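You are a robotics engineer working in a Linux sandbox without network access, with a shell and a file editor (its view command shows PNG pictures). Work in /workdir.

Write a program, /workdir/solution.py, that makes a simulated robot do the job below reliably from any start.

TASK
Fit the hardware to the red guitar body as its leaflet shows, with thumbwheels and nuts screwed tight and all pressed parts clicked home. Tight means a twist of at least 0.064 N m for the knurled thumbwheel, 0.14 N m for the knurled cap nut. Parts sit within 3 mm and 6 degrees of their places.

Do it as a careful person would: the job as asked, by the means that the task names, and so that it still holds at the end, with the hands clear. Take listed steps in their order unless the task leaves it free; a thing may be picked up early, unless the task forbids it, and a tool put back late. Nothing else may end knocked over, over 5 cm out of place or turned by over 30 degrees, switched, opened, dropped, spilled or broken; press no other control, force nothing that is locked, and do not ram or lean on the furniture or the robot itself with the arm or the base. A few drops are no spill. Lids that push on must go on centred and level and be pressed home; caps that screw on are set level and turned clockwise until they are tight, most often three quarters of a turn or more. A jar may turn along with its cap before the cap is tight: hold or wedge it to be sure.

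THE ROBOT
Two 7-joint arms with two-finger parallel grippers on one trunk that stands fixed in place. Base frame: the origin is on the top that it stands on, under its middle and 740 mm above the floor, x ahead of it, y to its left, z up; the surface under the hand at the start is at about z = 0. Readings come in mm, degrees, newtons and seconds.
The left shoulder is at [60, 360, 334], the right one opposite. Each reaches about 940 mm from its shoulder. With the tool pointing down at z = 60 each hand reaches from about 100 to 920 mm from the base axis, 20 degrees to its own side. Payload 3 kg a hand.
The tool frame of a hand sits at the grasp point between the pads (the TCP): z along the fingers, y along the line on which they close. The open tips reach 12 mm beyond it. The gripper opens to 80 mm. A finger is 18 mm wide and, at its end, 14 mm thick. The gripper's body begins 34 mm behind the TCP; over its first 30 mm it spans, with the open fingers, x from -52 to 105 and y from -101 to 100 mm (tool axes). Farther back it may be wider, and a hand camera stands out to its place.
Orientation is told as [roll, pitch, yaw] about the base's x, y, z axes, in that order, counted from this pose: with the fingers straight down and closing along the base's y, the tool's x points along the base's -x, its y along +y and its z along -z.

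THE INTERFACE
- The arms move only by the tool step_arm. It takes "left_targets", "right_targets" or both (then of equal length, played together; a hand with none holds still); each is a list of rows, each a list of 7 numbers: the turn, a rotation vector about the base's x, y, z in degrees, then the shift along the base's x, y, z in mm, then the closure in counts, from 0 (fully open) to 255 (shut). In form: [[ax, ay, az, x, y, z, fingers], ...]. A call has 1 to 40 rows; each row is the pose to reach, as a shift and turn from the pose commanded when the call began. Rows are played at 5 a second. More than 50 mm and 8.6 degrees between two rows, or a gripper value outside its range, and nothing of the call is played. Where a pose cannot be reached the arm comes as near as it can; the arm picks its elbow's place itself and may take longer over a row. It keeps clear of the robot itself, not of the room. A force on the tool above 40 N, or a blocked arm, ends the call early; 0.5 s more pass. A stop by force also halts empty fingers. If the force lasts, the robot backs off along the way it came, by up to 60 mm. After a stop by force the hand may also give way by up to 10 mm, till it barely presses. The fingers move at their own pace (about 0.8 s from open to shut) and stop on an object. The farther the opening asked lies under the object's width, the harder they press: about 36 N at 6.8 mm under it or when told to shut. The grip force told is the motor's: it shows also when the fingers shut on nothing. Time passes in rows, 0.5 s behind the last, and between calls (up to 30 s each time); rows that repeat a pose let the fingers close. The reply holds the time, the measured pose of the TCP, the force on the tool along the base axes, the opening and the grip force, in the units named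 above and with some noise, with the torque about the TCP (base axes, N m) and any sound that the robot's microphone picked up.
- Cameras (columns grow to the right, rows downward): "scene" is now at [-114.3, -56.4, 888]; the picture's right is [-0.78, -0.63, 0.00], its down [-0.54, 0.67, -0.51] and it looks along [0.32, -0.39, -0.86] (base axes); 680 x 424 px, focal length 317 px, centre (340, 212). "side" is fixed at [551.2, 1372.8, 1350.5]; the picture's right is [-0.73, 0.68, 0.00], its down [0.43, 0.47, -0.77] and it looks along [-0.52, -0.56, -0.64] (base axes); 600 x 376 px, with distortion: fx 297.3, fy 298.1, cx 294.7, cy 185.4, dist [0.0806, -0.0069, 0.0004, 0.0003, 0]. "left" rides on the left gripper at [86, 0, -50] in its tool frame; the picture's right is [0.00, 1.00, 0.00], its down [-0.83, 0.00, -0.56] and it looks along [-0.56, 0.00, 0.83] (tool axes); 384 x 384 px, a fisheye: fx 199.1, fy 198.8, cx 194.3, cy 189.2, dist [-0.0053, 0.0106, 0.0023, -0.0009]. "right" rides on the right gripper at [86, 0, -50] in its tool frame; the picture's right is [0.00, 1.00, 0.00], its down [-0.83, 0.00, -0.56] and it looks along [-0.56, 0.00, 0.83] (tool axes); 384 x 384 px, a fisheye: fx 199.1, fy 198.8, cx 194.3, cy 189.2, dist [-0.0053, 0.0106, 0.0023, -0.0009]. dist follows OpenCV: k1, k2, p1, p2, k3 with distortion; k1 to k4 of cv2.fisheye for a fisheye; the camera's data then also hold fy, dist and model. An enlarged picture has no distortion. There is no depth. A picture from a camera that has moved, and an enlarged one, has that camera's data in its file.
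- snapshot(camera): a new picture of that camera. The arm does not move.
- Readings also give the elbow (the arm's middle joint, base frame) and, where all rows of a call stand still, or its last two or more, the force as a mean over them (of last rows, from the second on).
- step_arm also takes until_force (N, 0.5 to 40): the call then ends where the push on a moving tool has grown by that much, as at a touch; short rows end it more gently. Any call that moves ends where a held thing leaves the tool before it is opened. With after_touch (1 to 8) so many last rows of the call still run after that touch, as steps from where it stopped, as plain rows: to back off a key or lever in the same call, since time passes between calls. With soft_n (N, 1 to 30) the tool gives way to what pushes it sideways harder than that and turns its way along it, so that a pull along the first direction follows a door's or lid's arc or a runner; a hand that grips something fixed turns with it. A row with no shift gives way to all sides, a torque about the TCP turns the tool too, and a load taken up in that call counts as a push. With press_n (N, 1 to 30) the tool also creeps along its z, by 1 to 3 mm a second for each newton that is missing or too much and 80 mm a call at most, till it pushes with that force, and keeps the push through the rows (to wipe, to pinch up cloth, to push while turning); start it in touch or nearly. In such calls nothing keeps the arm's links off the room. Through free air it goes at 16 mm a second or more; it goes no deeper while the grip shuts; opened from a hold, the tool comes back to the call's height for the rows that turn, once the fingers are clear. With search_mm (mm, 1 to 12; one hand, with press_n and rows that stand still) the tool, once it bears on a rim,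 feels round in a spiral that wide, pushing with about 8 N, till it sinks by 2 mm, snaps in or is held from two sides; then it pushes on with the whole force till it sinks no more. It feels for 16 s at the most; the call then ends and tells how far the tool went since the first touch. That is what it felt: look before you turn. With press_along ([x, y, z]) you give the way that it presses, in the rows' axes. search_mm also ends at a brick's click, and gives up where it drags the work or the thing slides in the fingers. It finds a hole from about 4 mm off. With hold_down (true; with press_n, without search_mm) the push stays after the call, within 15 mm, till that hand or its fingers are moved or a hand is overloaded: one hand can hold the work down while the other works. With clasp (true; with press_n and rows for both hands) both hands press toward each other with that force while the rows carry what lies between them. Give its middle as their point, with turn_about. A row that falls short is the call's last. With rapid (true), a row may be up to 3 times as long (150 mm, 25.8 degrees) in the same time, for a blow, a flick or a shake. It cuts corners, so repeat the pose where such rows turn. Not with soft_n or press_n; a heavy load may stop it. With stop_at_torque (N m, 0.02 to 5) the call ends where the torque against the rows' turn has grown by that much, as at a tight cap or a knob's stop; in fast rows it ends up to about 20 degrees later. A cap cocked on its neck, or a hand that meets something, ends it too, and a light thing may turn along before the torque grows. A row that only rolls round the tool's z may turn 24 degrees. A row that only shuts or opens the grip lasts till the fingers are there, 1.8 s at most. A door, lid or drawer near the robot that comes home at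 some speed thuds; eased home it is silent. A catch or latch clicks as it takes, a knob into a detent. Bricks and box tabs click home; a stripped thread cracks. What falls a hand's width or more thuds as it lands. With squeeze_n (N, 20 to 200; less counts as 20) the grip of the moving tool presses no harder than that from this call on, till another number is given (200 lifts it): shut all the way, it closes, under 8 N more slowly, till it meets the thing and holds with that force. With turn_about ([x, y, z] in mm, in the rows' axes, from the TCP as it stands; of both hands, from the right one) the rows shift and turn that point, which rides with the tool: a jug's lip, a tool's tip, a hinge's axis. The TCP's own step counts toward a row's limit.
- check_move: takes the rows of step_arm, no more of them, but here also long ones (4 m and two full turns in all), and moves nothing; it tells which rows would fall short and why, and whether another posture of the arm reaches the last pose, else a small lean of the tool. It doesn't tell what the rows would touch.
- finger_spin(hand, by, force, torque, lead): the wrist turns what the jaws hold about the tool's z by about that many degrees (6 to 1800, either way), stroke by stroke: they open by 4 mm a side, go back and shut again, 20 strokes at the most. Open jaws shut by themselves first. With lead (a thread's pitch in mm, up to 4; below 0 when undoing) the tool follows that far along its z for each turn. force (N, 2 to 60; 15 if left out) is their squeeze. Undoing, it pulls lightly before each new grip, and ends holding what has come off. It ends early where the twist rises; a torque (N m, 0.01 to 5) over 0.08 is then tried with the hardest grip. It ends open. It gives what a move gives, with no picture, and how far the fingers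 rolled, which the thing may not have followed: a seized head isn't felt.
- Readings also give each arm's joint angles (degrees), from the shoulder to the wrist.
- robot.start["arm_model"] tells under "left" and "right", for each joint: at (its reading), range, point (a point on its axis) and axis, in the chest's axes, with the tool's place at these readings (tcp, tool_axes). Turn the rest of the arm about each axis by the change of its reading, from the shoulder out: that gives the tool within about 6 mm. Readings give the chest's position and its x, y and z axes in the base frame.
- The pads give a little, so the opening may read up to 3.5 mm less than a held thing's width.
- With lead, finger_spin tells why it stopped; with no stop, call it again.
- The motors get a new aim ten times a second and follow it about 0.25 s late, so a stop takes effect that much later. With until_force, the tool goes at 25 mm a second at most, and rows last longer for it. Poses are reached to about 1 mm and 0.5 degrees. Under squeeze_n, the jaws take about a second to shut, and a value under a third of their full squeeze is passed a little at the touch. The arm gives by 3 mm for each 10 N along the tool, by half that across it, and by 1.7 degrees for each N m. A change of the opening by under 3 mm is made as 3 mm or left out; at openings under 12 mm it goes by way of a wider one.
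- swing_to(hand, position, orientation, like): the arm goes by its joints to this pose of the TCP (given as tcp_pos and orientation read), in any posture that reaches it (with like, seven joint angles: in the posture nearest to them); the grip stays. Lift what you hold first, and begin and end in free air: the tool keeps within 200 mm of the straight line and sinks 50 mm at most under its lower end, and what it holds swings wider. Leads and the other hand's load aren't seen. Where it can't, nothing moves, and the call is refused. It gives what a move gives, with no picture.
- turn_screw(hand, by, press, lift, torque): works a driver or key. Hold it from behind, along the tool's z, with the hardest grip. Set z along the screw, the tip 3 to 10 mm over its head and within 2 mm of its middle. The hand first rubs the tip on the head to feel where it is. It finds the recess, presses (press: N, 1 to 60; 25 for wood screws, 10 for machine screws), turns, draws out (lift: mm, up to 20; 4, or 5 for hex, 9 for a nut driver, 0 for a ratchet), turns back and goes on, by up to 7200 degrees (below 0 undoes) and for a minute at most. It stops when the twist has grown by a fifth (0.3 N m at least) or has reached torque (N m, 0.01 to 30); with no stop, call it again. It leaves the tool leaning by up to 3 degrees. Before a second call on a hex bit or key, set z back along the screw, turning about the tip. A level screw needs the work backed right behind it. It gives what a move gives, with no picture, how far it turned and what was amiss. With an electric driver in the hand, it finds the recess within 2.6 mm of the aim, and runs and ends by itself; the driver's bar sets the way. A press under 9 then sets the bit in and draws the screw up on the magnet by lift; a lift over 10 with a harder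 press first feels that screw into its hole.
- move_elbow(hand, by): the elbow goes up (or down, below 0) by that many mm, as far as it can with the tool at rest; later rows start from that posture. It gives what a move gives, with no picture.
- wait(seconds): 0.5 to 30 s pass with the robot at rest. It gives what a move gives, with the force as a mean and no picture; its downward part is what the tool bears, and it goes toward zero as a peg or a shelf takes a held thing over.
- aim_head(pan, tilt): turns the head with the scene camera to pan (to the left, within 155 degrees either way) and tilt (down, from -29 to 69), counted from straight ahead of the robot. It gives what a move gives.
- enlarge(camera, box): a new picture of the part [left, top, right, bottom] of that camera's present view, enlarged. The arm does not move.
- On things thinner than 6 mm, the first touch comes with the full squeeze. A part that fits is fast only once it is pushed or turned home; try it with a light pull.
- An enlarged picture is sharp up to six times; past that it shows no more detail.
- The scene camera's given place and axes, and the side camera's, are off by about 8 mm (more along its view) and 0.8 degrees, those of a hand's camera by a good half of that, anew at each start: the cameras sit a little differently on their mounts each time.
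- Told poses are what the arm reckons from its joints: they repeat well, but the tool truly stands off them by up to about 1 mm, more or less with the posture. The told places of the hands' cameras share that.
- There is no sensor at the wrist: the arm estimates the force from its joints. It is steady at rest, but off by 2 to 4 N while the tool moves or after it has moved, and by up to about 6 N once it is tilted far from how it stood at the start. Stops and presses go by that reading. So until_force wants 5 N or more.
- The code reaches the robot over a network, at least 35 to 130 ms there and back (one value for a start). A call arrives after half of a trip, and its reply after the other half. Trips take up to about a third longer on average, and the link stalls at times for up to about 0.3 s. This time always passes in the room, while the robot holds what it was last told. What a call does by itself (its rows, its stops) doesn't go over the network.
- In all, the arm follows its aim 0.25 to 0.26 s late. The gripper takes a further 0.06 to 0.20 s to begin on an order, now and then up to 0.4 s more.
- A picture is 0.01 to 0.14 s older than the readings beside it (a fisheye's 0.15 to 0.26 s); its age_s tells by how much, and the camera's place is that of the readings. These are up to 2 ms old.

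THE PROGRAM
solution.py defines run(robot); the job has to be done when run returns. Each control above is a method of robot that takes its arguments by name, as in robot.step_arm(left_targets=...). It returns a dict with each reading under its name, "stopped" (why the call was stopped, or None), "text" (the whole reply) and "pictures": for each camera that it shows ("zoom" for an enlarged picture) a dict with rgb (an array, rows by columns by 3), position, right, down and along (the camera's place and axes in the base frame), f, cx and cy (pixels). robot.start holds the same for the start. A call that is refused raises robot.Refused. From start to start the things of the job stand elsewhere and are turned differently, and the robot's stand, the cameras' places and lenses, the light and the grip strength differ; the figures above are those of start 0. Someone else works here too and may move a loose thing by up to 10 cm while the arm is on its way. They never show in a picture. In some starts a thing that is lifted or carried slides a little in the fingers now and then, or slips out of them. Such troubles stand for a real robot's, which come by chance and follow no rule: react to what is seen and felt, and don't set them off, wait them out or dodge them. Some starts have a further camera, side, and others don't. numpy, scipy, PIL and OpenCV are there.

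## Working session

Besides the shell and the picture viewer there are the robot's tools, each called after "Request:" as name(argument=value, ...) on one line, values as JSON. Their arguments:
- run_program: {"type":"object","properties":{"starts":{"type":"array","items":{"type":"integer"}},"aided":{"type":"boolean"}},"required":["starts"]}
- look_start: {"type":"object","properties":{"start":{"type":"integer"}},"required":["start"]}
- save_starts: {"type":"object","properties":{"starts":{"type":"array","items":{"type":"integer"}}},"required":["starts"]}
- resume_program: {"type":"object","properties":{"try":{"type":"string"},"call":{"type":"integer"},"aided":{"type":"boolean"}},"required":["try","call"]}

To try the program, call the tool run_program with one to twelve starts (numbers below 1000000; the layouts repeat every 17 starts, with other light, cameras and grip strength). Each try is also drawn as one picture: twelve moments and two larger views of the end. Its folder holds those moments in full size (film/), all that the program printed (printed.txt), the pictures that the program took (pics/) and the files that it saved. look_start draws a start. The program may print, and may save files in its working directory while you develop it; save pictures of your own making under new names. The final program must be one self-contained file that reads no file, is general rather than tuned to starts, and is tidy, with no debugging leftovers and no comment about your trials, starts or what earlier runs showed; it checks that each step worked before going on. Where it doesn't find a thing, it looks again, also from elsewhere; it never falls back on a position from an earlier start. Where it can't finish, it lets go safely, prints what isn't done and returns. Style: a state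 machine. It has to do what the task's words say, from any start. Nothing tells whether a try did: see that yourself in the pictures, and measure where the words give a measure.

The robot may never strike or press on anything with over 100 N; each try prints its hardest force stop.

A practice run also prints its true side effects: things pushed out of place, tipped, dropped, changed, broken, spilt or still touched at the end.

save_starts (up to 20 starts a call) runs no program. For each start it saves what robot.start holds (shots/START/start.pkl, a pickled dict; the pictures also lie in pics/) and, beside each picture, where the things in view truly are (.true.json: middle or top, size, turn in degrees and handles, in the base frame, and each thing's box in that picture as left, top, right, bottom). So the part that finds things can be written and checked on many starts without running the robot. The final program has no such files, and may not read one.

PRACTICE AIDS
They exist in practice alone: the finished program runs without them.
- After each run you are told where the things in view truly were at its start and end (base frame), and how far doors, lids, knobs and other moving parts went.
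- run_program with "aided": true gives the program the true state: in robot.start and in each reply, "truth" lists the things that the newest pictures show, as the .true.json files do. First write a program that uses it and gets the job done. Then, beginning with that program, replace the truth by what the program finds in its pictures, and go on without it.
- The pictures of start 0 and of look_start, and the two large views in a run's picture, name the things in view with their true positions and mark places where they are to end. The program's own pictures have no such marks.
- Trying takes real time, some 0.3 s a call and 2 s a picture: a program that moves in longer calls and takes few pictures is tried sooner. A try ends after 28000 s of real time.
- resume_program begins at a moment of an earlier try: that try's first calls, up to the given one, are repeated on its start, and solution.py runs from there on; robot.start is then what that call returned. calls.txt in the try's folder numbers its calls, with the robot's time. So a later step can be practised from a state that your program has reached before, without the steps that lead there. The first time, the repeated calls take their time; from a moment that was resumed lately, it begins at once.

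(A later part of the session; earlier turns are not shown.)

```bash
cd /workdir && cat src/45_search.py src/10_kin.py
```

```text
# ---------------------------------------------------------------------------------- finding parts

# Plain shapes match more easily by chance; glare dulls the edges of the gold pickup.
LEAST_SCORE = {TAILPIECE: 0.7, THUMBWHEEL: 0.7, CAP_NUT: 0.62, PICKGUARD: 0.8, RING: 0.65, GOLD_PICKUP: 0.37}


def colour_miss(tints, colour):
    """How far tints are from a colour; 1 is as far as the light usually takes it. Glare bleaches gold."""
    miss = np.linalg.norm((tints - np.float32(colour)) / np.float32((0.45, 0.1, 0.15)), axis=-1)
    return np.minimum(miss, 1.2 + 0.4 * colour_miss(tints, GLARE)) if colour is GOLD else miss


def draw_plan(views, grid):
    """The bench from above, in two channels of edges and three of tints. Steep views count most."""
    total, cell = np.zeros((*grid.shape[:2], 6), np.float32), grid[1, 0, 0] - grid[0, 0, 0]
    for view in views:
        cells = 8 * np.argwhere(view.shows(grid[::8, ::8]))
        if len(cells):
            window = tuple(slice(max(low - 8, 0), high + 9) for low, high in zip(cells.min(0), cells.max(0)))
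            pixels, blur = view.project(grid[window]), max(0.1, 0.5 * cell * view.f / view.eye[2] - 0.6)
            share = pick(cv2.erode(view.open, np.ones((3, 3))), pixels) * unit(view.eye - grid[window])[..., 2:] ** 8
            edges = edge_field(pick(cv2.GaussianBlur(view.tones, (0, 0), blur), pixels), 1.5)
            total[window] += share * np.dstack([edges, pick(view.tints, pixels), np.ones_like(share)])
    return total[..., :5] / (total[..., 5:] + 0.01)


@cache
def stencils(kind, cell):
    """For each turn of a part, the directions of its main edges and the places of its colour in a plan."""
    points, tangents = kind.shape.edges(np.array([0, 0, 1e4]))
    level = np.abs(points[:, 2] - kind.body.top - 1.5) < 3
    half, made = int(kind.radius * 1.2 / cell) + 3, []
    for yaw in np.arange(0, kind.symmetry or 1, 70 * cell / kind.radius):
        edge, inner = (np.round(carry(pose(yaw=yaw), spots) / cell).astype(int) + half
                       for spots in (points[level], kind.probes))
        x, y, _ = carry(pose(yaw=yaw), tangents[level]).T
        stencil = np.zeros((2 * half + 1, 2 * half + 1, 3), np.float32)
        np.add.at(stencil[..., :2], (edge[:, 0], edge[:, 1]), np.c_[x * x - y * y, -2 * x * y] / len(x))
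        np.add.at(stencil[..., 2], (inner[:, 0], inner[:, 1]), 0.5 / len(inner))
        made.append((yaw, stencil))
    return made


def likely_poses(kind, cell, grid, plan, free, count):
    """The poses, seen from above, at which a plan suits a part best."""
    layers = np.dstack([plan[..., :2], np.exp(-colour_miss(plan[..., 2:], kind.colour) ** 2 / 4)])
    layers = cv2.copyMakeBorder(layers, *[len(stencils(kind, cell)[0][1]) // 2] * 4, cv2.BORDER_CONSTANT)
    best, yaws = np.zeros(free.shape, np.float32), np.zeros(free.shape)
    for yaw, stencil in stencils(kind, cell):
        match = cv2.matchTemplate(layers, stencil, cv2.TM_CCORR) * free
        yaws[match > best], best = yaw, np.maximum(match, best)
    peaks = np.argwhere((best > 0.25) & (best == cv2.dilate(best, np.ones((9, 9)))))
    peaks = sorted(map(tuple, peaks), key=lambda peak: -best[peak])[:count]
    return [pose(*grid[peak][:2], yaw=yaws[peak]) for peak in peaks]


def colour_penalty(views, kind, T):
    """What a part's score loses if it has the wrong colour in every view."""
    misses = []
    for view in views:
        spots = carry(T, kind.probes[~kind.shape.hides(kind.probes, carry(inverse(T), view.eye))])
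        if len(spots) > 4 and view.shows(spots).sum() > 4:
            misses.append(colour_miss(np.median(view.sample(view.tints, spots)[view.shows(spots)], 0), kind.colour))
    return 0.2 * max(0, min(misses, default=9) - 0.9) ** 2


def examine(views, kind, T):
    """Refines a part's pose on the views that show it best, and scores it."""
    worth = [view.shows(carry(T, kind.probes)).mean() * unit(view.eye - T[:3, 3])[2] for view in views]
    views = [views[k] for k in np.argsort(worth)[:-4:-1] if worth[k] > 0.35]
    if colour_penalty(views, kind, T) > 1.5:
        return Part(kind, T)
    steps, floor, stereo = np.arange(-3, 3.1), T[2, 3], len(views) > 1
    perches = np.array([0, THUMBWHEEL.height] if kind in (SWITCH, JACK) and stereo else [0])   # a flange can hide a wheel
    turns = steps[::2] * 30 / kind.radius if kind.symmetry else [0]
    T = best_pose(views, kind.shape, T @ offsets(x=steps, y=steps, z=perches, yaw=turns))
    T = fit_shape(views, kind.shape, T, T, (1.5, 1.5, 0.5 * stereo, 0, 0, 2 * bool(kind.symmetry)), (1.5, 1.5))
    score = np.sort([agreement(view, kind.shape, T) for view in views])[-2:].mean() - colour_penalty(views, kind, T)
    T[2, 3] = min(floor + perches, key=lambda z: abs(z - T[2, 3]))
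    return Part(kind, T, score)


def find_parts(views, room, centre, half, wanted, floors=()):
    """Sightings in a rectangle of the bench, where such parts are laid out or else at the heights `floors`."""
    bench_views = [view.without(room.guitar_outline) for view in views]
    plans, found = {}, []
    for kind, count in wanted.items():
        for floor in floors or [kind.rest]:
            showing = views if floor >= GUITAR_TOP else bench_views
            cell = 1.5 if not kind.symmetry else 2 if kind.body.width < 20 else 3
            z = 4 * round((floor + kind.body.top + 1) / 4)
            if (cell, z) not in plans:
                grid = ground_grid(centre, half, cell, z)
                plans[cell, z] = grid, draw_plan(showing, grid), room.is_free(grid, floor)
            found += [examine(showing, kind, raised(T, floor))
                      for T in likely_poses(kind, cell, *plans[cell, z], 2 * count + 2)]
    return [part for part in found if part.score > LEAST_SCORE.get(part.kind, 0.45)]


def overlap(a, b):
    """Whether two sightings claim the same spot."""
    def inside(a, b):
        return (b.kind.body.distance(carry(inverse(b.pose) @ a.pose, a.kind.probes)) < 0).mean()
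    return max(inside(a, b), inside(b, a)) > 0.15


def sift(sightings, wanted, known):
    """The surest sightings that can all be true beside the known parts."""
    parts = []
    for part in sorted(sightings, key=lambda part: -part.score):
        if (sum(other.kind is part.kind for other in parts) < wanted[part.kind]
                and not any(overlap(part, other) for other in parts + known)):
            parts.append(part)
    return parts


def find_clutter(views, room, centre, half):
    """The outlines of what else stands on the bench. A stand ends just under the parts that rest on it."""
    grid = ground_grid(centre, half, 1.5, 12)
    tints = cv2.GaussianBlur(draw_plan([view.without(room.guitar_outline) for view in views], grid)[..., 2:], (0, 0), 1.5)
    free = room.is_free(grid, 0, foot_radius=150) & (room.distance(grid + 60 * UP) > 45) & (grid[..., 0] > 0)
    for part in room.parts:
        if not part.kind.rest:
            free &= part.kind.body.distance(carry(inverse(part.pose), grid)) > 4
    free = cv2.erode(free.astype(np.uint8), np.ones((7, 7)))
    things = cv2.morphologyEx(free * ((tints[..., 1] > 0.14) | (tints[..., 2] < -0.2)), cv2.MORPH_OPEN, np.ones((13, 13)))
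    outlines = []
    for contour in cv2.findContours(things, cv2.RETR_EXTERNAL, cv2.CHAIN_APPROX_SIMPLE)[0]:
        columns, rows = cv2.convexHull(contour)[:, 0].T
        outline = grid[rows, columns, :2]
        rests = [part.kind.rest - 4.5 for part in room.parts
                 if cv2.pointPolygonTest(np.float32(outline), tuple(part.pose[:2, 3]), False) > 0]
        outlines.append(at_height(outline, min(rests, default=30)))
    return outlines


# ---------------------------------------------------------------------------------- kinematics

class Kinematics:
    """One arm as a chain of links; joint angles are given as the robot reads them."""

    LINKS = ((0, 0, 0), (0, 0, -90), (0, 316, 90), (82.5, 0, 90), (-82.5, 384, -90), (0, 0, 90), (88, 0, 90))
    TOOL = pose(z=207, yaw=135)
    SIGNS = {"right": (1, 1, 1, -1, 1, -1, 1), "left": (-1, 1, -1, -1, -1, -1, -1)}
    OFFSET = np.array((0, 0, 0, 0, 0, 180, 45))
    # Balls that cover the arm: link, centre in that link's frame, radius.
    BALLS = np.array([
        (0, 0, 0, -284, 85), (0, -70, 0, -284, 85), (0, 0, 0, -214, 70), (1, 0, 0, -164, 60), (1, 0, -20, -104, 60),
        (1, 0, -55, -44, 60), (1, 0, -72, 0, 62), (2, 0, 0, 72, 62), (2, 0, 0, 0, 60), (2, 0, -51, 50, 60),
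        (2, 0, -106, 20, 60), (2, 0, -166, 0, 60), (3, 0, 0, -90, 60), (3, 40, 25, -45, 60), (3, 82, 55, 0, 62),
        (4, 0, 0, 55, 62), (4, 0, 0, 0, 60), (4, -42, 45, 25, 60), (4, -82, 90, 0, 60), (5, 0, 0, -234, 58),
        (5, 0, 30, -184, 50), (5, 0, 75, -134, 35), (5, 0, 85, -79, 38), (5, 0, 80, 0, 55), (5, 0, 35, 0, 52),
        (6, 0, 0, 5, 52), (6, 44, 14, 0, 52), (6, 88, 39, 0, 50), (6, 88, -11, 0, 50), (7, 0, 0, 76, 46)], float)

    def __init__(self, start, side):
        model = start["arm_model"][side]
        chest = np.eye(4)
        chest[:3, :3], chest[:3, 3] = np.transpose(start["chest axes"]), start["chest position"]
        self.shoulder = chest @ pose(*model["point"][0])
        self.low, self.high = np.transpose(model["range"])
        self.sign = np.array(self.SIGNS[side])
        self.links = [pose(roll=roll) @ pose(x=a, z=d) for a, d, roll in self.LINKS]

    def frames(self, q):
        """The frames of the foot, the seven links and the tool for each row of joint angles."""
        angle = np.radians(np.atleast_2d(q) * self.sign + self.OFFSET)
        turns = np.tile(np.eye(4), (*angle.shape, 1, 1))
        turns[..., 0, 0] = turns[..., 1, 1] = np.cos(angle)
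        turns[..., 1, 0], turns[..., 0, 1] = np.sin(angle), -np.sin(angle)
        chain = [np.tile(self.shoulder, (len(angle), 1, 1))]
        for joint, link in enumerate(self.links):
            chain.append(chain[-1] @ link @ turns[:, joint])
        return np.stack(chain + [chain[-1] @ self.TOOL], 1)

    def balls(self, frames):
        T = frames[:, self.BALLS[:, 0].astype(int)]
        return np.einsum("nkij,kj->nki", T[..., :3, :3], self.BALLS[:, 1:4]) + T[..., :3, 3]

    def room_to_limits(self, q):
        return np.minimum(q - self.low, self.high - q).min(-1)

    def reach(self, tools):
        """Roughly how far each of a stack of tool poses lies within the arm's reach, both near and far."""
        to_shoulder = self.shoulder[:3, 3] - (tools @ inverse(self.TOOL))[:, :3, 3]
        square = dot(to_shoulder, to_shoulder) + 88 ** 2
        across = np.linalg.norm(np.cross(to_shoulder, tools[:, :3, 2]), axis=1)
        beside = np.linalg.norm(to_shoulder[:, :2], axis=1) - np.interp(to_shoulder[:, 2], (40, 110), (272, 200))
        return np.min([708 - np.sqrt(square - 176 * across), np.sqrt(square - 140 * across) - 205, beside / 4], 0)

    def postures(self, T, step=2.0):
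        """All postures that reach a tool pose, sampled along the last joint."""
        flange = inverse(self.shoulder) @ T @ inverse(self.TOOL)
        x7, y7, z7, origin = flange[:3].T
        last = np.arange(self.low[6], self.high[6], step)
        a7 = np.radians(np.tile(last, 4) * self.sign[6] + self.OFFSET[6])[:, None]
        wrist_way, shoulder_way = np.repeat([[1, 1, -1, -1], [1, -1, 1, -1]], len(last), 1)
        x6, z6 = np.cos(a7) * x7 - np.sin(a7) * y7, np.sin(a7) * x7 + np.cos(a7) * y7
        back = 88 * x6 - origin
        upper, fore = np.hypot(316, 82.5), np.hypot(384, 82.5)
        with np.errstate(invalid="ignore"):
            inner = np.arccos((upper ** 2 + fore ** 2 - dot(back, back)) / (2 * upper * fore))
            a4 = inner - np.pi - np.arctan(82.5 / 316) - np.arctan(82.5 / 384)
            c, s = np.cos(a4)[:, None], np.sin(a4)[:, None]
            across, along = 82.5 - 82.5 * c - 316 * s, 82.5 * s - 316 * c - 384
            u, v = dot(back, x6), -back @ z7
            a6 = np.arctan2(u, v) + wrist_way * np.arccos(along[:, 0] / np.hypot(u, v))
            z5 = np.sin(a6)[:, None] * x6 - np.cos(a6)[:, None] * z7
            x5 = np.cos(a6)[:, None] * x6 + np.sin(a6)[:, None] * z7
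            x4 = (back - along * z5) / across
            a5 = np.arctan2(-dot(x5, np.cross(x4, z5)), dot(x5, x4))
            x3, z3 = c * x4 - s * z5, s * x4 + c * z5
            a2 = shoulder_way * np.arccos(np.clip(z3[:, 2], -1, 1))
            a1 = np.arctan2(shoulder_way * z3[:, 1], shoulder_way * z3[:, 0])
            x2 = np.c_[np.cos(a1) * np.cos(a2), np.sin(a1) * np.cos(a2), -np.sin(a2)]
            a3 = np.arctan2(x3[:, 1] * np.cos(a1) - x3[:, 0] * np.sin(a1), dot(x3, x2))
            q = (np.degrees(np.c_[a1, a2, a3, a4, a5, a6, a7]) - self.OFFSET) * self.sign
            middle = (self.low + self.high) / 2
            q = (q - middle + 180) % 360 - 180 + middle
            return q[self.room_to_limits(q) > 2]

    def follow(self, q, T, rounds=6):
        """The postures that the arm comes to when it moves its tool to T by the least joint travel."""
        q = np.array(q, float)
        for _ in range(rounds):
            frames = self.frames(q)
            tool, axes = frames[:, -1], frames[:, 1:8, :3, 2] * self.sign[:, None]
            miss = np.c_[(T[:3, 3] - tool[:, :3, 3]) / 200,
                         Rotation.from_matrix(T[:3, :3] @ np.swapaxes(tool[:, :3, :3], 1, 2)).as_rotvec()]
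            J = np.concatenate([np.cross(axes, tool[:, None, :3, 3] - frames[:, 1:8, :3, 3]) / 200, axes], 2)
            step = (J @ np.linalg.solve(np.swapaxes(J, 1, 2) @ J + 1e-4 * np.eye(6), miss[..., None]))[..., 0]
            q += np.degrees(step * np.minimum(1, 0.2 / np.abs(step).max(1, keepdims=True).clip(1e-9)))
        return q, np.linalg.norm(miss, axis=1) * 200 < 1
```

```bash
cd /workdir && cat src/50_arm.py
```

```text
# ---------------------------------------------------------------------------------- the arms

class Arm:
    """Plans and makes the moves of one arm, and takes the pictures of its camera."""

    TRAVEL_FLOOR = 88        # all that travels stays above the guitar and what is fitted to it
    STROKE = 96              # how far the wrist rolls at a time to turn a screw
    WOUND_UP = -93           # the last joint's angle at the start of such a stroke
    JOINT_COST = np.array([1, 1, 1, 1, 0.7, 0.5, 0.25])
    PARKED = {"right": (0, -45, 0, 95, 0, 90, 0), "left": (-62, -40, 0, 145, 0, 75, 0)}

    def __init__(self, robot, side, room):
        self.robot, self.side, self.room = robot, side, room
        self.kinematics = Kinematics(robot.start, side)
        self.foot = self.kinematics.shoulder[:2, 3]
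        room.arm_feet.append(self.foot)
        self.lens = robot.start["pictures"][side]
        self.reply = robot.start
        self.error = np.zeros(9)
        self.calibrated = False
        self.other = None
        self.rest = self.joints      # how this arm stands while the other one works
        self.arrival = self.joints   # where its last journey ended
        self.way = UP                # how the hand gets back up from where it works
        self.closure = 0
        self.settled = True
        self.snapped = False
        self.refused = []            # postures that the robot would not take
        self.load = np.zeros((0, 3))
        self.skin = np.vstack([box_skin(low, high, 30) for low, high in hand_boxes(80)[1:8]])
        self.random = np.random.default_rng(0)

    def read(self, name):
        return self.reply[f"{self.side}_{name}"]

    @property
    def tool(self):
        roll, pitch, yaw = self.read("orientation")
        return pose(*self.read("tcp_pos"), yaw=yaw, pitch=pitch, roll=roll) @ FINGERS_DOWN

    @property
    def joints(self):
        return np.array(self.read("joint angles"), float)

    # -- planning

    def emptied(self):
        """This arm as it plans once it has let go of its load."""
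        arm = copy.copy(self)
        arm.load = self.load[:0]
        return arm

    def bulk(self):
        """Centres and radii of balls that cover the arm and its hand at rest."""
        frames = self.kinematics.frames(self.rest)
        hand = carry(frames[0, -1], np.array([(0, -60, -60), (0, 60, -60), (60, 0, -55), (0, 0, -30)]))
        return np.r_[self.kinematics.balls(frames)[0], hand], np.r_[self.kinematics.BALLS[:, 4], [62] * 4]

    def clearance(self, q, travelling=True):
        """How far the arm keeps from the room, the other arm and itself, for each row of joint angles."""
        frames = self.kinematics.frames(q)
        balls, link, radius = self.kinematics.balls(frames), *self.kinematics.BALLS[:, [0, 4]].T
        hand = carry(frames[:, -1], np.r_[self.skin, self.load])
        points = np.concatenate([balls[:, link > 1], hand], 1)
        radii = np.r_[radius[link > 1], np.zeros(hand.shape[1])]
        outer = np.r_[link[link > 1] > 5, np.ones(hand.shape[1], bool)]
        others, other_radii = self.other.bulk()
        links = radii > 0
        free = [(self.room.distance(points) - radii - np.where(outer, 3, 10) * links)[:, links | travelling].min(1),
                (points[..., 2] - radii - self.TRAVEL_FLOOR)[:, ~outer | travelling].min(1),
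                ball_gap(points, radii, others[None], other_radii) - (22 if travelling else 8),
                ball_gap(points[:, outer], radii[outer], balls[:, link < 3], radius[link < 3]),
                ball_gap(balls[:, link == 5], radius[link == 5], balls[:, link < 3], radius[link < 3]) - 20]
        return np.min(free, 0)

    def from_refused(self, q):
        return np.min([np.linalg.norm((q - bad) * self.JOINT_COST, axis=-1) for bad in self.refused], 0, initial=99)

    def hover(self, tools):
        """The height of the TCP at which a journey begins or ends with the tool turned like this."""
        return self.TRAVEL_FLOOR + 16 - (tools[..., 2, :3] @ np.r_[self.skin, self.load].T).min(-1)

    def plan(self, first, *onward, rolling=False):
        """The best posture at `first` from which the tool can go on through the other poses, and its cost.

        With the upper arm upright and the elbow turned aside the arm is unsteady. Rolling the wrist to and fro makes
        any turned elbow drift there, unless the wrist is bent over backward.
        """
        postures = self.kinematics.postures(first, 2)
        last = (first, *onward)[-1][:3, 3]
        cramped = np.linalg.norm(last[:2] - self.foot) < 215 and last[2] < 45    # no room to bend the wrist over
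        q = postures = postures[(np.abs(postures[:, 4]) < (115 if cramped else 160)) & (self.from_refused(postures) > 8)]
        if not len(q):
            return None, np.inf
        free, slack = self.clearance(q), self.kinematics.room_to_limits(q)
        for T in onward:
            good = free > 3
            if not good.any():
                return None, np.inf
            postures, free, slack = postures[good], free[good], slack[good]
            q, reached = self.kinematics.follow(q[good], T)
            free = np.minimum(free, np.where(reached, self.clearance(q, travelling=False), -1))
            slack = np.minimum(slack, self.kinematics.room_to_limits(q))
        upright = np.where(rolling & (np.abs(q[:, 4]) < 110), 4, np.exp(-(q[:, 1] / 12) ** 2))
        cost = (0.3 * np.linalg.norm((postures - self.joints) * self.JOINT_COST, axis=1)
                + 0.4 * np.abs(postures[:, [0, 2, 4]]).sum(1) + 2 * np.maximum(0, 16 - free)
                + np.interp(self.kinematics.room_to_limits(q), (2, 6, 12), (130, 30, 0)) + 4 * np.maximum(0, 9 - slack)
                + 100 * upright * np.sin(np.radians(q[:, 2])) ** 2 + 0.3 * rolling * np.abs(q[:, 6] - self.WOUND_UP))
        cost[(free <= 3) | (slack <= 2)] = np.inf
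        return (postures[cost.argmin()], cost.min()) if np.isfinite(cost.min()) else (None, np.inf)

    def passable(self, a, b):
        """Whether the joints can go straight from a to b; ends that lie close to something may be left."""
        length = np.abs((b - a) * self.JOINT_COST).max()
        share = np.linspace(0, 1, 3 + int(length / 2))
        path = a + share[:, None] * (b - a)
        return all((free >= np.minimum(free[0] + share * length / 4, free[-1] + (1 - share) * length / 4).clip(max=9) - 1).all()
                   for free in (self.clearance(path), self.from_refused(path) + 0 * share))

    def route(self, goal):
        """Postures that lead to the goal, or None: a tree is grown from each end until the two meet."""
        trees = [[[self.joints]], [[goal]]]
        low, high = self.kinematics.low + 6, self.kinematics.high - 6
        meeting = [trees[0][0], trees[1][0]]
        for attempt in range(4000):
            if meeting and self.passable(meeting[0][-1], meeting[1][-1]):
                return self.shorten(meeting[0] + meeting[1][::-1])
            share = self.random.random()
            aim = self.joints + share * (goal - self.joints) + self.random.normal(0, min(90, 12 + attempt / 3), 7)
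            aim, meeting = np.clip(aim, low, high), None
            branch = self.nearest(trees[attempt % 2], aim)
            step = aim - branch[-1]
            new = branch[-1] + step * min(1, 45 / np.linalg.norm(step * self.JOINT_COST))
            if self.clearance(new)[0] > 8 and self.passable(branch[-1], new):
                trees[attempt % 2].append(branch + [new])
                meeting = [self.nearest(tree, new) for tree in trees]
        return None

    def nearest(self, tree, q):
        return tree[np.linalg.norm((np.array([branch[-1] for branch in tree]) - q) * self.JOINT_COST, axis=1).argmin()]

    def shorten(self, path):
        short = [path[0]]
        while len(path) > 1:
            far = next(k for k in range(len(path) - 1, 0, -1) if k == 1 or self.passable(path[0], path[k]))
            path = path[far:]
            short.append(path[0])
        return short

    # -- moving

    def call(self, name, **arguments):
        try:
            self.reply = getattr(self.robot, name)(**arguments)
        except self.robot.Refused as refusal:
            raise Setback(f"{name} was refused: {refusal}")
        self.settled = name == "wait"
        self.snapped |= "snap" in self.reply["text"].partition("heard")[2]
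        return self.reply["stopped"]

    def settle(self):
        if not self.settled:
            self.call("wait", seconds=0.5)

    def swing(self, q):
        """One stage of a journey, in halves if need be; False if the robot will not take that posture."""
        T = self.kinematics.frames(q)[0, -1] @ FINGERS_DOWN
        angles = Rotation.from_matrix(T[:3, :3]).as_euler("xyz", degrees=True)
        try:
            stopped = self.call("swing_to", hand=self.side, position=T[:3, 3].tolist(), orientation=angles.tolist(),
                                like=q.tolist())
        except Setback:
            if np.abs(q - self.joints).max() > 12:
                return self.swing((self.joints + q) / 2) and self.swing(q)
            self.refused.append(q)
            return False
        if stopped:
            raise Setback(f"the swing was stopped: {stopped}")
        return np.abs(self.joints - q).max() < 30

    def journey(self, goal):
        """Swings to a posture through free air, in stages short enough to stay on the checked path; False if it cannot."""
        for _ in range(6):
            path, stages = self.from_refused(goal) > 4 and self.route(goal), []
            if not path:
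                break
            for a, b in zip(path, path[1:]):
                stages += list(np.linspace(a, b, 2 + int(np.abs((b - a) * self.JOINT_COST).max() / 45))[1:])
            if all(self.swing(q) for q in stages):
                self.arrival, self.way = goal, UP
                self.settle()
                return True
        return False

    def travel(self, goal):
        if not self.journey(goal):
            raise Setback(f"the {self.side} arm cannot swing there")

    def go(self, T):
        """Travels to a tool pose; False if the arm cannot."""
        posture, _ = self.plan(T)
        return posture is not None and self.journey(posture)

    def park(self):
        self.rest = np.array(self.PARKED[self.side], float)
        self.travel(self.rest)

    def rows(self, target, pace, start=None):
        start = self.tool if start is None else start
        step = np.r_[turn_between(start, target), target[:3, 3] - start[:3, 3]]
        count = int(np.ceil(max(np.linalg.norm(step[3:]) / pace, np.linalg.norm(step[:3]) / 7, 1)))
        return [[*(step * k / count).tolist(), self.closure] for k in range(1, count + 1)]

    def play(self, rows, **options):
        return self.call("step_arm", **{f"{self.side}_targets": rows}, **options)

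    def move(self, target, pace=30, **options):
        """Moves the tool in a straight line at `pace` mm a row; returns why it stopped, if it did."""
        while True:
            rows = self.rows(target, pace)
            stopped = self.play(rows[:40], **options)
            if stopped or len(rows) <= 40:
                return stopped

    def glide(self, target, pace=30):
        """A straight move that has to get there untouched."""
        stopped = self.move(target, pace)
        if stopped or np.linalg.norm(self.tool[:3, 3] - target[:3, 3]) > 12:
            raise Setback(f"the move fell short: {stopped or 'out of reach'}")

    def ease(self, target, pace=30, within=0.25):
        """Moves the tool to a pose and takes up what the motors fall short by."""
        for _ in range(4):
            self.settle()
            if (np.linalg.norm(self.tool[:3, 3] - target[:3, 3]) < 4 * within
                    and max(apart(self.tool, target), np.linalg.norm(turn_between(self.tool, target))) < within):
                break
            self.glide(target, pace)

    def rise(self, by=np.inf):
        """Draws the hand back up; if the arm cannot do that in a straight line, to where its last journey ended."""
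        height = min(self.hover(self.tool), self.tool[2, 3] + by)
        if self.tool[2, 3] < height - 1:
            stopped = self.move(pose(*(height - self.tool[2, 3]) * self.way) @ self.tool, pace=15)
            if stopped or (self.tool[2, 3] < height - 12 and not self.swing(self.arrival)):
                raise Setback(f"the hand does not get up: {stopped or 'out of reach'}")

    def press(self, force, rows=8, **options):
        return self.play([[0, 0, 0, 0, 0, 0, self.closure]] * rows, press_n=force, **options)

    def relax(self):
        """Takes back the push that is left after a touch or a press."""
        self.settle()
        if self.read("ft_force")[2] > 6:
            self.move(raised(self.tool, 0.3 * (self.read("ft_force")[2] - 2)), pace=3)

    def set_gap(self, gap):
        self.closure = int(np.clip(round(255 * (1 - gap / 80)), 0, 255))
        self.play([[0, 0, 0, 0, 0, 0, self.closure]])

    # -- looking

    def look(self, point, half):
        """A picture that reaches about `half` mm round a point."""
        self.settle()
        local = carry(inverse(self.tool @ CAMERA @ twist(self.error[:6])), np.array(point, float))
        corners = (local[:2] + half * np.linalg.norm(local) / local[2] * np.array([(-1, -1), (-1, 1), (1, -1), (1, 1)]))
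        off_axis = np.linalg.norm(corners, axis=1, keepdims=True)
        pixels = self.lens["f"] * unit(corners) * np.arctan2(off_axis, local[2]) + (self.lens["cx"], self.lens["cy"])
        size = self.lens["rgb"].shape[0]
        side = int(np.clip(np.ptp(pixels, axis=0).mean(), size / 6, size))
        left, top = np.clip(np.round(pixels.mean(0) - side / 2), 0, size - side).astype(int).tolist()
        reply = self.robot.enlarge(camera=self.side, box=[left, top, left + side, top + side])
        return View(reply["pictures"]["zoom"], self.error, self.read("finger_gap"))

    def in_sight(self, q, point):
        """Whether the camera sees a point past the room and both arms."""
        frames = self.kinematics.frames(q)
        eye = (frames[0, -1] @ CAMERA)[:3, 3]
        ray = (eye + np.linspace(0.1, 0.9, 17)[:, None] * (point - eye))[None]
        own = self.kinematics.BALLS[:, 0] < 5
        others, radii = self.other.bulk()
        return min(self.room.distance(ray).min() + 10, ball_gap(ray, np.zeros(17), others[None], radii)[0],
                   ball_gap(ray, np.zeros(17), self.kinematics.balls(frames)[:, own], self.kinematics.BALLS[own, 4])[0]) > 0

    def face(self, point, distance, yaws=range(-135, 181, 45), pitch=24):
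        """Takes the camera to where it looks down on a point, as steeply as it can; False if it cannot."""
        point, best, chosen = np.array(point, float), np.inf, None
        for slant in (0, 15, 30, 45):
            for yaw, bearing in itertools.product(yaws, range(0, 360, 45) if slant else [0]):
                if 4 * slant >= best:
                    break
                ray = pose(yaw=bearing, pitch=slant)[:3, 2]
                aim = twist((0, 0, 0, *(slant * np.cross(UP, ray) / max(np.hypot(*ray[:2]), 1e-9))))
                camera = aim @ pose(yaw=yaw, pitch=pitch) @ FINGERS_DOWN @ CAMERA
                camera[:3, 3] = point + distance * ray
                q, cost = self.plan(camera @ inverse(CAMERA))
                cost += 4 * slant
                if cost < best and self.in_sight(q, point):
                    best, chosen = cost, q
        return chosen is not None and self.journey(chosen)


def ball_gap(points, radii, centres, centre_radii):
    """The least gap between two sets of balls, for each row."""
    square = dot(points, points)[:, :, None] + dot(centres, centres)[:, None] - 2 * points @ np.swapaxes(centres, 1, 2)
    return (np.sqrt(np.maximum(square, 0)) - radii[:, None] - centre_radii).min((1, 2))
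```

```bash
cd /workdir && cat src/60_grasp.py
```

```text
# ---------------------------------------------------------------------------------- choosing grasps

@dataclass
class Grasp:
    """A way to take a part, or with `push` a way to nudge it: the tool's pose in the part's frame, and its opening.

    A nudge meets the part's side or, as a `drag`, its crown. The arm and its posture are filled in once it is chosen.
    """
    grip: Grip
    tool: np.ndarray
    gap: float
    cost: float
    push: np.ndarray = None
    drag: bool = False
    arm: Arm = None
    posture: np.ndarray = None


def way_out(room, tools):
    """The tool's shift for each mm that it rises: straight up, but near an arm's foot also outward, along the pads."""
    offsets = tools[..., None, :2, 3] - room.arm_feet
    distances = np.linalg.norm(offsets, axis=-1, keepdims=True)
    outward = (offsets / distances * (distances < 270)).sum(-2)
    along = unit(tools[..., :2, 0])
    slope = np.maximum(0.35, dot(outward, tools[..., :2, 2]) / tools[..., 2, 2])
    sideways = (slope * dot(outward, along))[..., None] * along
    return np.concatenate([sideways, np.ones_like(sideways[..., :1])], -1)


def backed(room, tools, height):
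    """Tool poses, drawn back on their way out by a height."""
    tools = tools.copy()
    tools[..., :3, 3] += np.asarray(height)[..., None] * way_out(room, tools)
    return tools


def way_in(arm, tools):
    """The poses from the end of a journey down to the tool's pose."""
    return [backed(arm.room, tools, np.maximum(arm.hover(tools) - tools[..., 2, 3], 42)), backed(arm.room, tools, 35), tools]


def crowding(clearance):
    return np.where(clearance > 0.5, 8, 60) * np.maximum(0, 6 - clearance) ** 2


def bite(grip, tool):
    """How far into the pads a grip's faces reach, for a tool pose in the grip's frame."""
    x, _, z = ((grip.face - tool[:3, 3]) @ tool[:3, :3]).T
    return np.minimum(9 - np.abs(x), 12 - z).max()


def make_grasp(grip, turn, x, tips, skew=0.0, pitch=0.0, aside=0.0):
    """The grasp at a grip with the hand turned, shifted along the faces, skewed and pitched.

    A hand that stands `aside` opens wider, and draws the part to its middle as it shuts.
    """
    height = tips + 4 * np.cos(np.radians(pitch)) + 9 * abs(np.sin(np.radians(pitch)))
    tool = pose(x, 0, height, yaw=skew, pitch=pitch) @ pose(z=8) @ FINGERS_DOWN
    gap = np.clip((grip.width + 18 * abs(np.sin(np.radians(skew)))) / np.cos(np.radians(skew)) + 7, 14, 80)
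    aside = np.clip(aside, gap / 2 - 40, 40 - gap / 2)
    cost = 2 * abs(x) + 0.08 * pitch ** 2 + 0.25 * skew ** 2 + 3 * abs(aside) + 25 * max(0, 5.5 - bite(grip, tool)) ** 2.5
    return Grasp(grip, grip.frame @ pose(yaw=turn) @ tool @ pose(y=aside), gap + 2 * abs(aside), cost)


def end_grasps(kind):
    """The grasps at one end of a long part that let the other end stick out beyond the fingers."""
    grip = kind.grips[0]
    return [replace(make_grasp(grip, turn, grip.length / 2 - 5, 1, pitch=pitch), cost=5 * (52 - pitch))
            for pitch in (52, 48, 44, 38) for turn in (0, 180)]


RAKES = (TAILPIECE, BRIDGE)
FINGERTIP = box_skin(np.array((-9, 0, 12)), np.array((9, 14.5, 12)), 1.5)


def fingertips(opening):
    """Points on the fingertip that the opening's sign tells, or on both if the opening is small, and the fingers' gap."""
    if abs(opening) < 45:
        return FINGERTIP * (1, 2, 1) - (0, 14.5, 0), 0
    gap = min(abs(opening), 80)
    return (FINGERTIP + (0, gap / 2, 0)) * (1, np.sign(opening), 1), gap


def make_nudge(kind, tips, gap, drag, bearing, length, yaw, pitch, roll, x, y):
    """A stroke that moves a part with the points `tips` of the hand.

    A drag meets the part's crown at x, y; a push comes x across the part's middle, at the height y.
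    """
    tool, stroke = pose(yaw=yaw, pitch=pitch, roll=roll) @ FINGERS_DOWN, pose(yaw=bearing)
    tips = carry(tool, tips)
    shift = -np.r_[tips[tips[:, 2] < tips[:, 2].min() + 8, :2].mean(0), tips[:, 2].min()]
    if drag:
        shift += (x * (kind.crown.length / 2 + 8), y * (kind.crown.width / 2 + 8), 0)
        outside = np.maximum(kind.crown.distance(tips + shift) + 2, 0)
        nearest = np.argmin(100 * outside + tips[:, 2] + 0.01 * tips @ stroke[:3, 0])
        contact = tips[nearest] + shift
        shift[2] += kind.crown.top - contact[2]
        tipping = kind.body.distance(contact + 0.5 * kind.crown.top * stroke[:3, 0])
        cost = 60 + 150 * (not kind.symmetry) + 150 * outside[nearest] + 40 * max(0, tipping + 1) + 10 * contact[2]
    else:
        rim, normals = (points @ stroke[:2, :2] for points in kind.rim)
        back = np.flatnonzero(normals[:, 0] < -0.05)
        back = back[np.argsort(rim[back, 1])]
        shift += 12 * x * stroke[:3, 1] + (1.2 + abs(y) * (kind.body.top - 3.7)) * UP
        along, across, height = ((tips + shift) @ stroke[:3, :3]).T
        across = across + np.array([[-2.5], [0], [2.5]])
        ahead = (along - np.interp(across, rim[back, 1], rim[back, 0]) - 100 * np.maximum(height - kind.body.top + 2.2, 0)
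                 - 10 * np.maximum(np.abs(across) - 0.95 * rim[back[-1], 1], 0))
        met = across[range(3), ahead.argmax(1)]
        glance = np.maximum(np.abs(np.interp(met, rim[back, 1], normals[back, 1])), np.abs(met) / kind.radius).mean()
        length = min(length, 6 + 7 / (glance + 0.02)) + 3
        shift -= (max(ahead[1].max(), along.min()) + 3) * stroke[:3, 0]
        cost = 400 * glance ** 2 + 4 * height[ahead[1].argmax()] + 150 * max(0, height.min() - kind.body.top + 3)
    tool[:3, 3] = shift
    return Grasp(None, tool, gap, cost + 0.06 * (pitch ** 2 + roll ** 2), push=length * stroke[:3, 0], drag=drag)


def cheapest(arm, options, tries=60, rolling=False):
    """Of (cost, tool pose, item) options, the one that the arm does best: its whole cost, posture and item."""
    best, tried = (np.inf, None, None), []
    for cost, tool, item in sorted(options, key=lambda option: option[0]):
        if cost + 40 > best[0] or len(tried) > tries:
            break
        if any(np.abs(tool - other)[:3, :3].max() < 0.06 and apart(tool, other) < 5 for other in tried):
            continue
        posture, effort = arm.plan(*way_in(arm, tool), rolling=rolling)
        tried.append(tool)
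        if cost + effort < best[0]:
            best = cost + effort, posture, item
    return best


class Approach:
    """Finds the best way to get at a part among its surroundings."""

    def __init__(self, arms, room, part, random):
        self.arms, self.room, self.part, self.random = arms, room, part, random
        self.relief = Relief(room, part.pose[:3, 3], part)

    def best_of(self, arm, grasps, surcharge=0):
        options = [(grasp.cost, self.part.pose @ grasp.tool, grasp) for grasp in grasps if grasp.cost < 1200]
        cost, posture, grasp = cheapest(arm, options)
        return replace(grasp or Grasp(None, None, 0, 0), cost=cost + surcharge, arm=arm, posture=posture)

    def to_fit(self):
        """The best grasp for fitting the part; its cost is infinite if there is none."""
        return self.best_of(self.arms[0], self.square(self.arms[0]))

    def to_move(self):
        """The best grasp for getting the part to a better place."""
        best = self.to_fit()
        for surcharge, arm in zip((0, 100), self.arms):
            if best.cost > surcharge + 150:
                best = min(best, self.best_of(arm, self.slanted(arm), surcharge), key=lambda grasp: grasp.cost)
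        return best

    def to_nudge(self, best):
        """The best stroke of the fingertips, unless the grasp `best` is better."""
        for surcharge, arm in zip((300, 400), self.arms):
            if best.cost > surcharge + 150:
                nudges = [nudge for drag in {False, bool(self.part.kind.crown)} for nudge in self.nudges(arm, fingertips, drag)]
                best = min(best, self.best_of(arm, nudges, surcharge), key=lambda grasp: grasp.cost)
        return best

    def to_wield(self):
        """The best grasp for using the part as a rake."""
        return self.best_of(self.arms[0], self.weigh(self.arms[0], end_grasps(self.part.kind), self.part))

    def to_rake(self, rake, held):
        """The best stroke with the far end of a held part."""
        skin = carry(held, rake.kind.skin(1.5, 7))
        end = skin[skin[:, 2] > skin[:, 2].max() - 22]
        return self.best_of(self.arms[0], self.nudges(self.arms[0], lambda _: (end, rake.kind.body.width), False))

    def is_within_grasp(self):
        """Whether the right hand, once it is empty, will get round the part with ease."""
        arm = self.arms[0].emptied()
        return self.best_of(arm, self.slanted(arm)).cost < 280

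    def elbow_room(self, tool, gap):
        """The shortest shift that frees the held part and the fingers from what they touch, or lie under."""
        rim = carry(self.part.pose, at_height(self.part.kind.body.outline()[0], self.part.kind.body.top))
        shifts = ground_grid((0, 0), 8, 2, 0).reshape(-1, 3)
        free = np.minimum(self.relief.distance(rim + shifts[:, None]).min(1),
                          self.relief.clearance(np.array([pose(*shift) for shift in shifts]) @ tool, gap))
        return shifts[np.argmax(np.minimum(free, 2) - 0.2 * np.linalg.norm(shifts, axis=1))]

    def hardship(self, arm, tools, gaps, part):
        """What tool poses cost for passing things narrowly, for being out of reach and for having been tried in vain."""
        hover, near, _ = way_in(arm, tools)
        clearance = self.relief.clearance(tools, gaps, part, arm.load)
        slanted = (np.linalg.norm(near[:, :2, 3] - tools[:, :2, 3], axis=1) > 1) & (clearance > 0)
        if slanted.any():
            passing = self.relief.clearance((tools + 0.7 * (near - tools))[slanted], gaps[slanted], load=arm.load)
            clearance[slanted] = np.minimum(clearance[slanted], passing)
        cost = crowding(clearance) + crowding(np.minimum(arm.kinematics.reach(tools), arm.kinematics.reach(hover)) + 3)
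        for place, tried in self.room.tried:
            if apart(place, self.part.pose) < 4:
                cost += 200 * np.exp(-np.square(tools - tried)[:, :3, :3].sum((1, 2)) / 0.1)
        return cost

    def weigh(self, arm, grasps, part):
        """Adds to each grasp's cost what its surroundings make it cost, also by hiding the part from the camera."""
        tools = part.pose @ np.array([grasp.tool for grasp in grasps])
        gaps, widths = np.array([(grasp.gap, grasp.grip.width) for grasp in grasps]).T
        top = carry(part.pose, part.kind.body.top * UP)
        eyes = (backed(self.room, tools, 40) @ CAMERA)[:, None, :3, 3]
        blind = self.relief.distance(top + np.arange(10, 90, 8)[:, None] * unit(eyes - top)).min(1) < 0
        costs = self.hardship(arm, tools, gaps, part) + crowding(self.relief.finger_clearance(tools, widths) + 4)
        for grasp, cost in zip(grasps, costs + 70 * blind):
            grasp.cost += cost
        return grasps

    def square(self, arm):
        """The grasps that serve to fit the part."""
        kind, lowest = self.part.kind, 0.9 - self.part.pose[2, 3]
        grasps = [replace(make_grasp(grip, turn, x, max(grip.tips, lowest)), cost=2 * abs(x))
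                  for grip in kind.grips if grip.tips is not None
                  for turn in range(0, 360, 180 if kind.symmetry else 10) for x in {0, grip.near, -grip.near}]
        return self.weigh(arm, grasps, self.part)

    def breed(self, first, spread, make, brood=250):
        """Draws values about the first ones, then again and again about the best; keeps one for each way of the hand."""
        means, best = first, {}
        for narrowing in (1, *np.geomspace(0.5, 0.02, 11)):
            values = means + narrowing * spread * self.random.normal(size=means.shape)
            for row, grasp in zip(values, make(values)):
                way = tuple(np.round(grasp.tool[:2, :3] * (0, 3, 6)).ravel())
                if way not in best or grasp.cost < best[way][0].cost:
                    best[way] = grasp, row
            ranked = sorted(best.values(), key=lambda entry: entry[0].cost)
            means = np.resize([row for _, row in ranked[:int(8 + 60 * narrowing)]], (brood, len(spread)))
        return [grasp for grasp, _ in ranked]

    def slanted(self, arm):
        """Grasps for a tight place."""
        kind = self.part.kind

        def make(index, turn, x, rise, skew, pitch, aside):
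            grip = kind.grips[int(index)]
            tips = grip.foot + 1 + np.clip(rise, 0, 1) * (grip.top - grip.foot - 3)
            skew = np.clip(skew, -40, 40) * min(1, grip.length / grip.width)
            return make_grasp(grip, turn, x * (grip.length + 14), tips, skew, np.clip(pitch, -56, 56),
                              aside - np.clip(aside, -10, 10))

        first = np.array([(k % len(kind.grips), 180 * self.random.integers(2), 0, 0.3, 0, 0, 0) for k in range(1000)])
        spread = np.array([0, 120 * (not kind.symmetry), 0.3, 0.4, 18, 25, 20])
        return self.breed(first, spread, lambda values: self.weigh(arm, [make(*row) for row in values], self.part))

    @cached_property
    def way_to_go(self):
        """A plan that tells how far the part has to slide from each cell till it lies in the open."""
        centre, room = self.part.pose[:3, 3], self.room
        grid = ground_grid(centre, 300, 3, centre[2] + 1)
        free = Relief(room, centre, self.part, cell=1).distance(grid, floor=False) - self.part.kind.body.width / 2
        in_the_open = (free > 35) & (room.distance(grid + 60 * UP) > 90) & (room.from_feet(grid) > 130)
        step = np.float32(np.where(free > -3, 3 + np.clip(6 - free, 0, 6), 300))
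        far = np.float32(~in_the_open) * 1e4
        for _ in range(140):
            straight, diagonal = (cv2.erode(far, cv2.getStructuringElement(shape, (3, 3)))
                                  for shape in (cv2.MORPH_CROSS, cv2.MORPH_RECT))
            far = np.minimum(far, np.minimum(straight + step, diagonal + 1.41 * step))
        return far

    def nudges(self, arm, tips, drag):
        """Strokes along a free way that bring the part nearer to the open. `tips` gives what makes them, for an opening."""
        part, kind = self.part, self.part.kind
        rim = carry(part.pose, at_height(kind.body.outline(4)[0], 2))
        touching = min(self.relief.distance(rim).min(), 2)

        def make(values):
            values = np.clip(values, (-90, -np.inf, 6, -np.inf, -45, -30, -1.2, -1), (90, np.inf, 90, np.inf, 45, 30, 1.2, 1))
            nudges = [make_nudge(kind, *tips(row[0]), drag, *row[1:]) for row in values]
            tools, gaps = part.pose @ np.array([nudge.tool for nudge in nudges]), np.array([nudge.gap for nudge in nudges])
            strokes = np.array([nudge.push for nudge in nudges]) @ part.pose[:3, :3].T
            slides = strokes - 3 * unit(strokes) * (not drag)
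            gains = self.way_to_go[100, 100] - pick(self.way_to_go, 100 + slides[:, 1::-1] / 3)[:, 0]
            free = self.relief.distance(rim + slides[:, None] * np.linspace(0.1, 1, 7)[:, None, None, None]).min((0, 2))
            costs = (np.array([nudge.cost for nudge in nudges]) + 3000 / np.maximum(gains, 2) + 10 * np.maximum(0, 2 - gains)
                     + 100 * np.maximum(0, touching - 0.7 - free))
            worst = self.hardship(arm, tools, gaps, part)
            for share in (1, 0.5, 0.25, 0.75):
                hopeful = costs + worst < 2500
                if hopeful.any():
                    moved = tools[hopeful]
                    moved[:, :3, 3] += share * strokes[hopeful]
                    worst[hopeful] = np.maximum(worst[hopeful], self.hardship(arm, moved, gaps[hopeful], None))
            for nudge, cost in zip(nudges, costs + worst):
                nudge.cost = cost
            return nudges

        return self.breed(np.tile((0, 0, 25, 0, 0, 0, 0, 0), (3000, 1)), np.array([60, 120, 25, 120, 18, 9, 0.5, 0.5]), make, 500)


def choose_spot(arm, taker, room, part, held, gap, uses, random):
    """A roomy place on the mat for a held part: the arm's posture above it and the part's pose there, or None for both.

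    Each of the `uses` is a choice of grasps; the arm `taker` will be able to make one of each there.
    """
    centre = carry(room.guitar, np.array([0.0, 60, -GUITAR_TOP]))
    relief, body = Relief(room, centre, part, cell=2), part.kind.body

    def room_around(points):
        return np.minimum(relief.distance(points, floor=False), room.distance(points + 150 * UP) - 40)

    def ease_of(spots, grasp):
        tools = spots @ grasp.tool
        return np.minimum(relief.clearance(tools, gap), taker.kinematics.reach(tools))

    def serves(spot):
        return all(any(ease_of(spot[None], grasp) > 2 and taker.plan(*way_in(taker, spot @ grasp.tool))[1] < 250
                       for grasp in use) for use in uses)

    middles = ground_grid(centre, (330, 420), 20, 1).reshape(-1, 3)
    middles = middles[room_around(middles) > body.width / 2 + 12]
    spots = np.array([pose(x, y, yaw=yaw) for x, y, _ in middles for yaw in range(0, 360, 30)])
    middles, around = spots[:, :3, 3], room_around(carry(spots, at_height(body.outline(15)[0], 1))).min(1)
    costs = 3 * np.maximum(0, [75 - around, np.abs(np.linalg.norm(middles[:, :2] - taker.foot, axis=1) - 520) - 190,
                               110 - middles[:, 0], 200 - room.from_feet(middles)]).sum(0)
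    costs += 0.08 * np.linalg.norm(middles - part.pose[:3, 3], axis=1) + 30 * random.random(len(costs))
    order = np.argsort(costs)
    order = order[(around[order] > 12) & (arm.kinematics.reach(spots[order] @ inverse(held)) > 5)][:1500]
    for batch in np.array_split(order, 15) if len(order) > 15 else ():
        free = np.min([relief.clearance(spots[batch] @ inverse(held), gap)]
                      + [np.max([ease_of(spots[batch], grasp) for grasp in use], 0) for use in uses], 0)
        ranked = sorted(zip((costs[batch] + crowding(free - 4))[free > 2], batch[free > 2]))[:25]
        options = ((cost, spots[k] @ inverse(held), spots[k]) for cost, k in ranked if serves(spots[k]))
        _, posture, spot = cheapest(arm, list(itertools.islice(options, 8)))
        if spot is not None:
            return posture, spot
    return None, None
```

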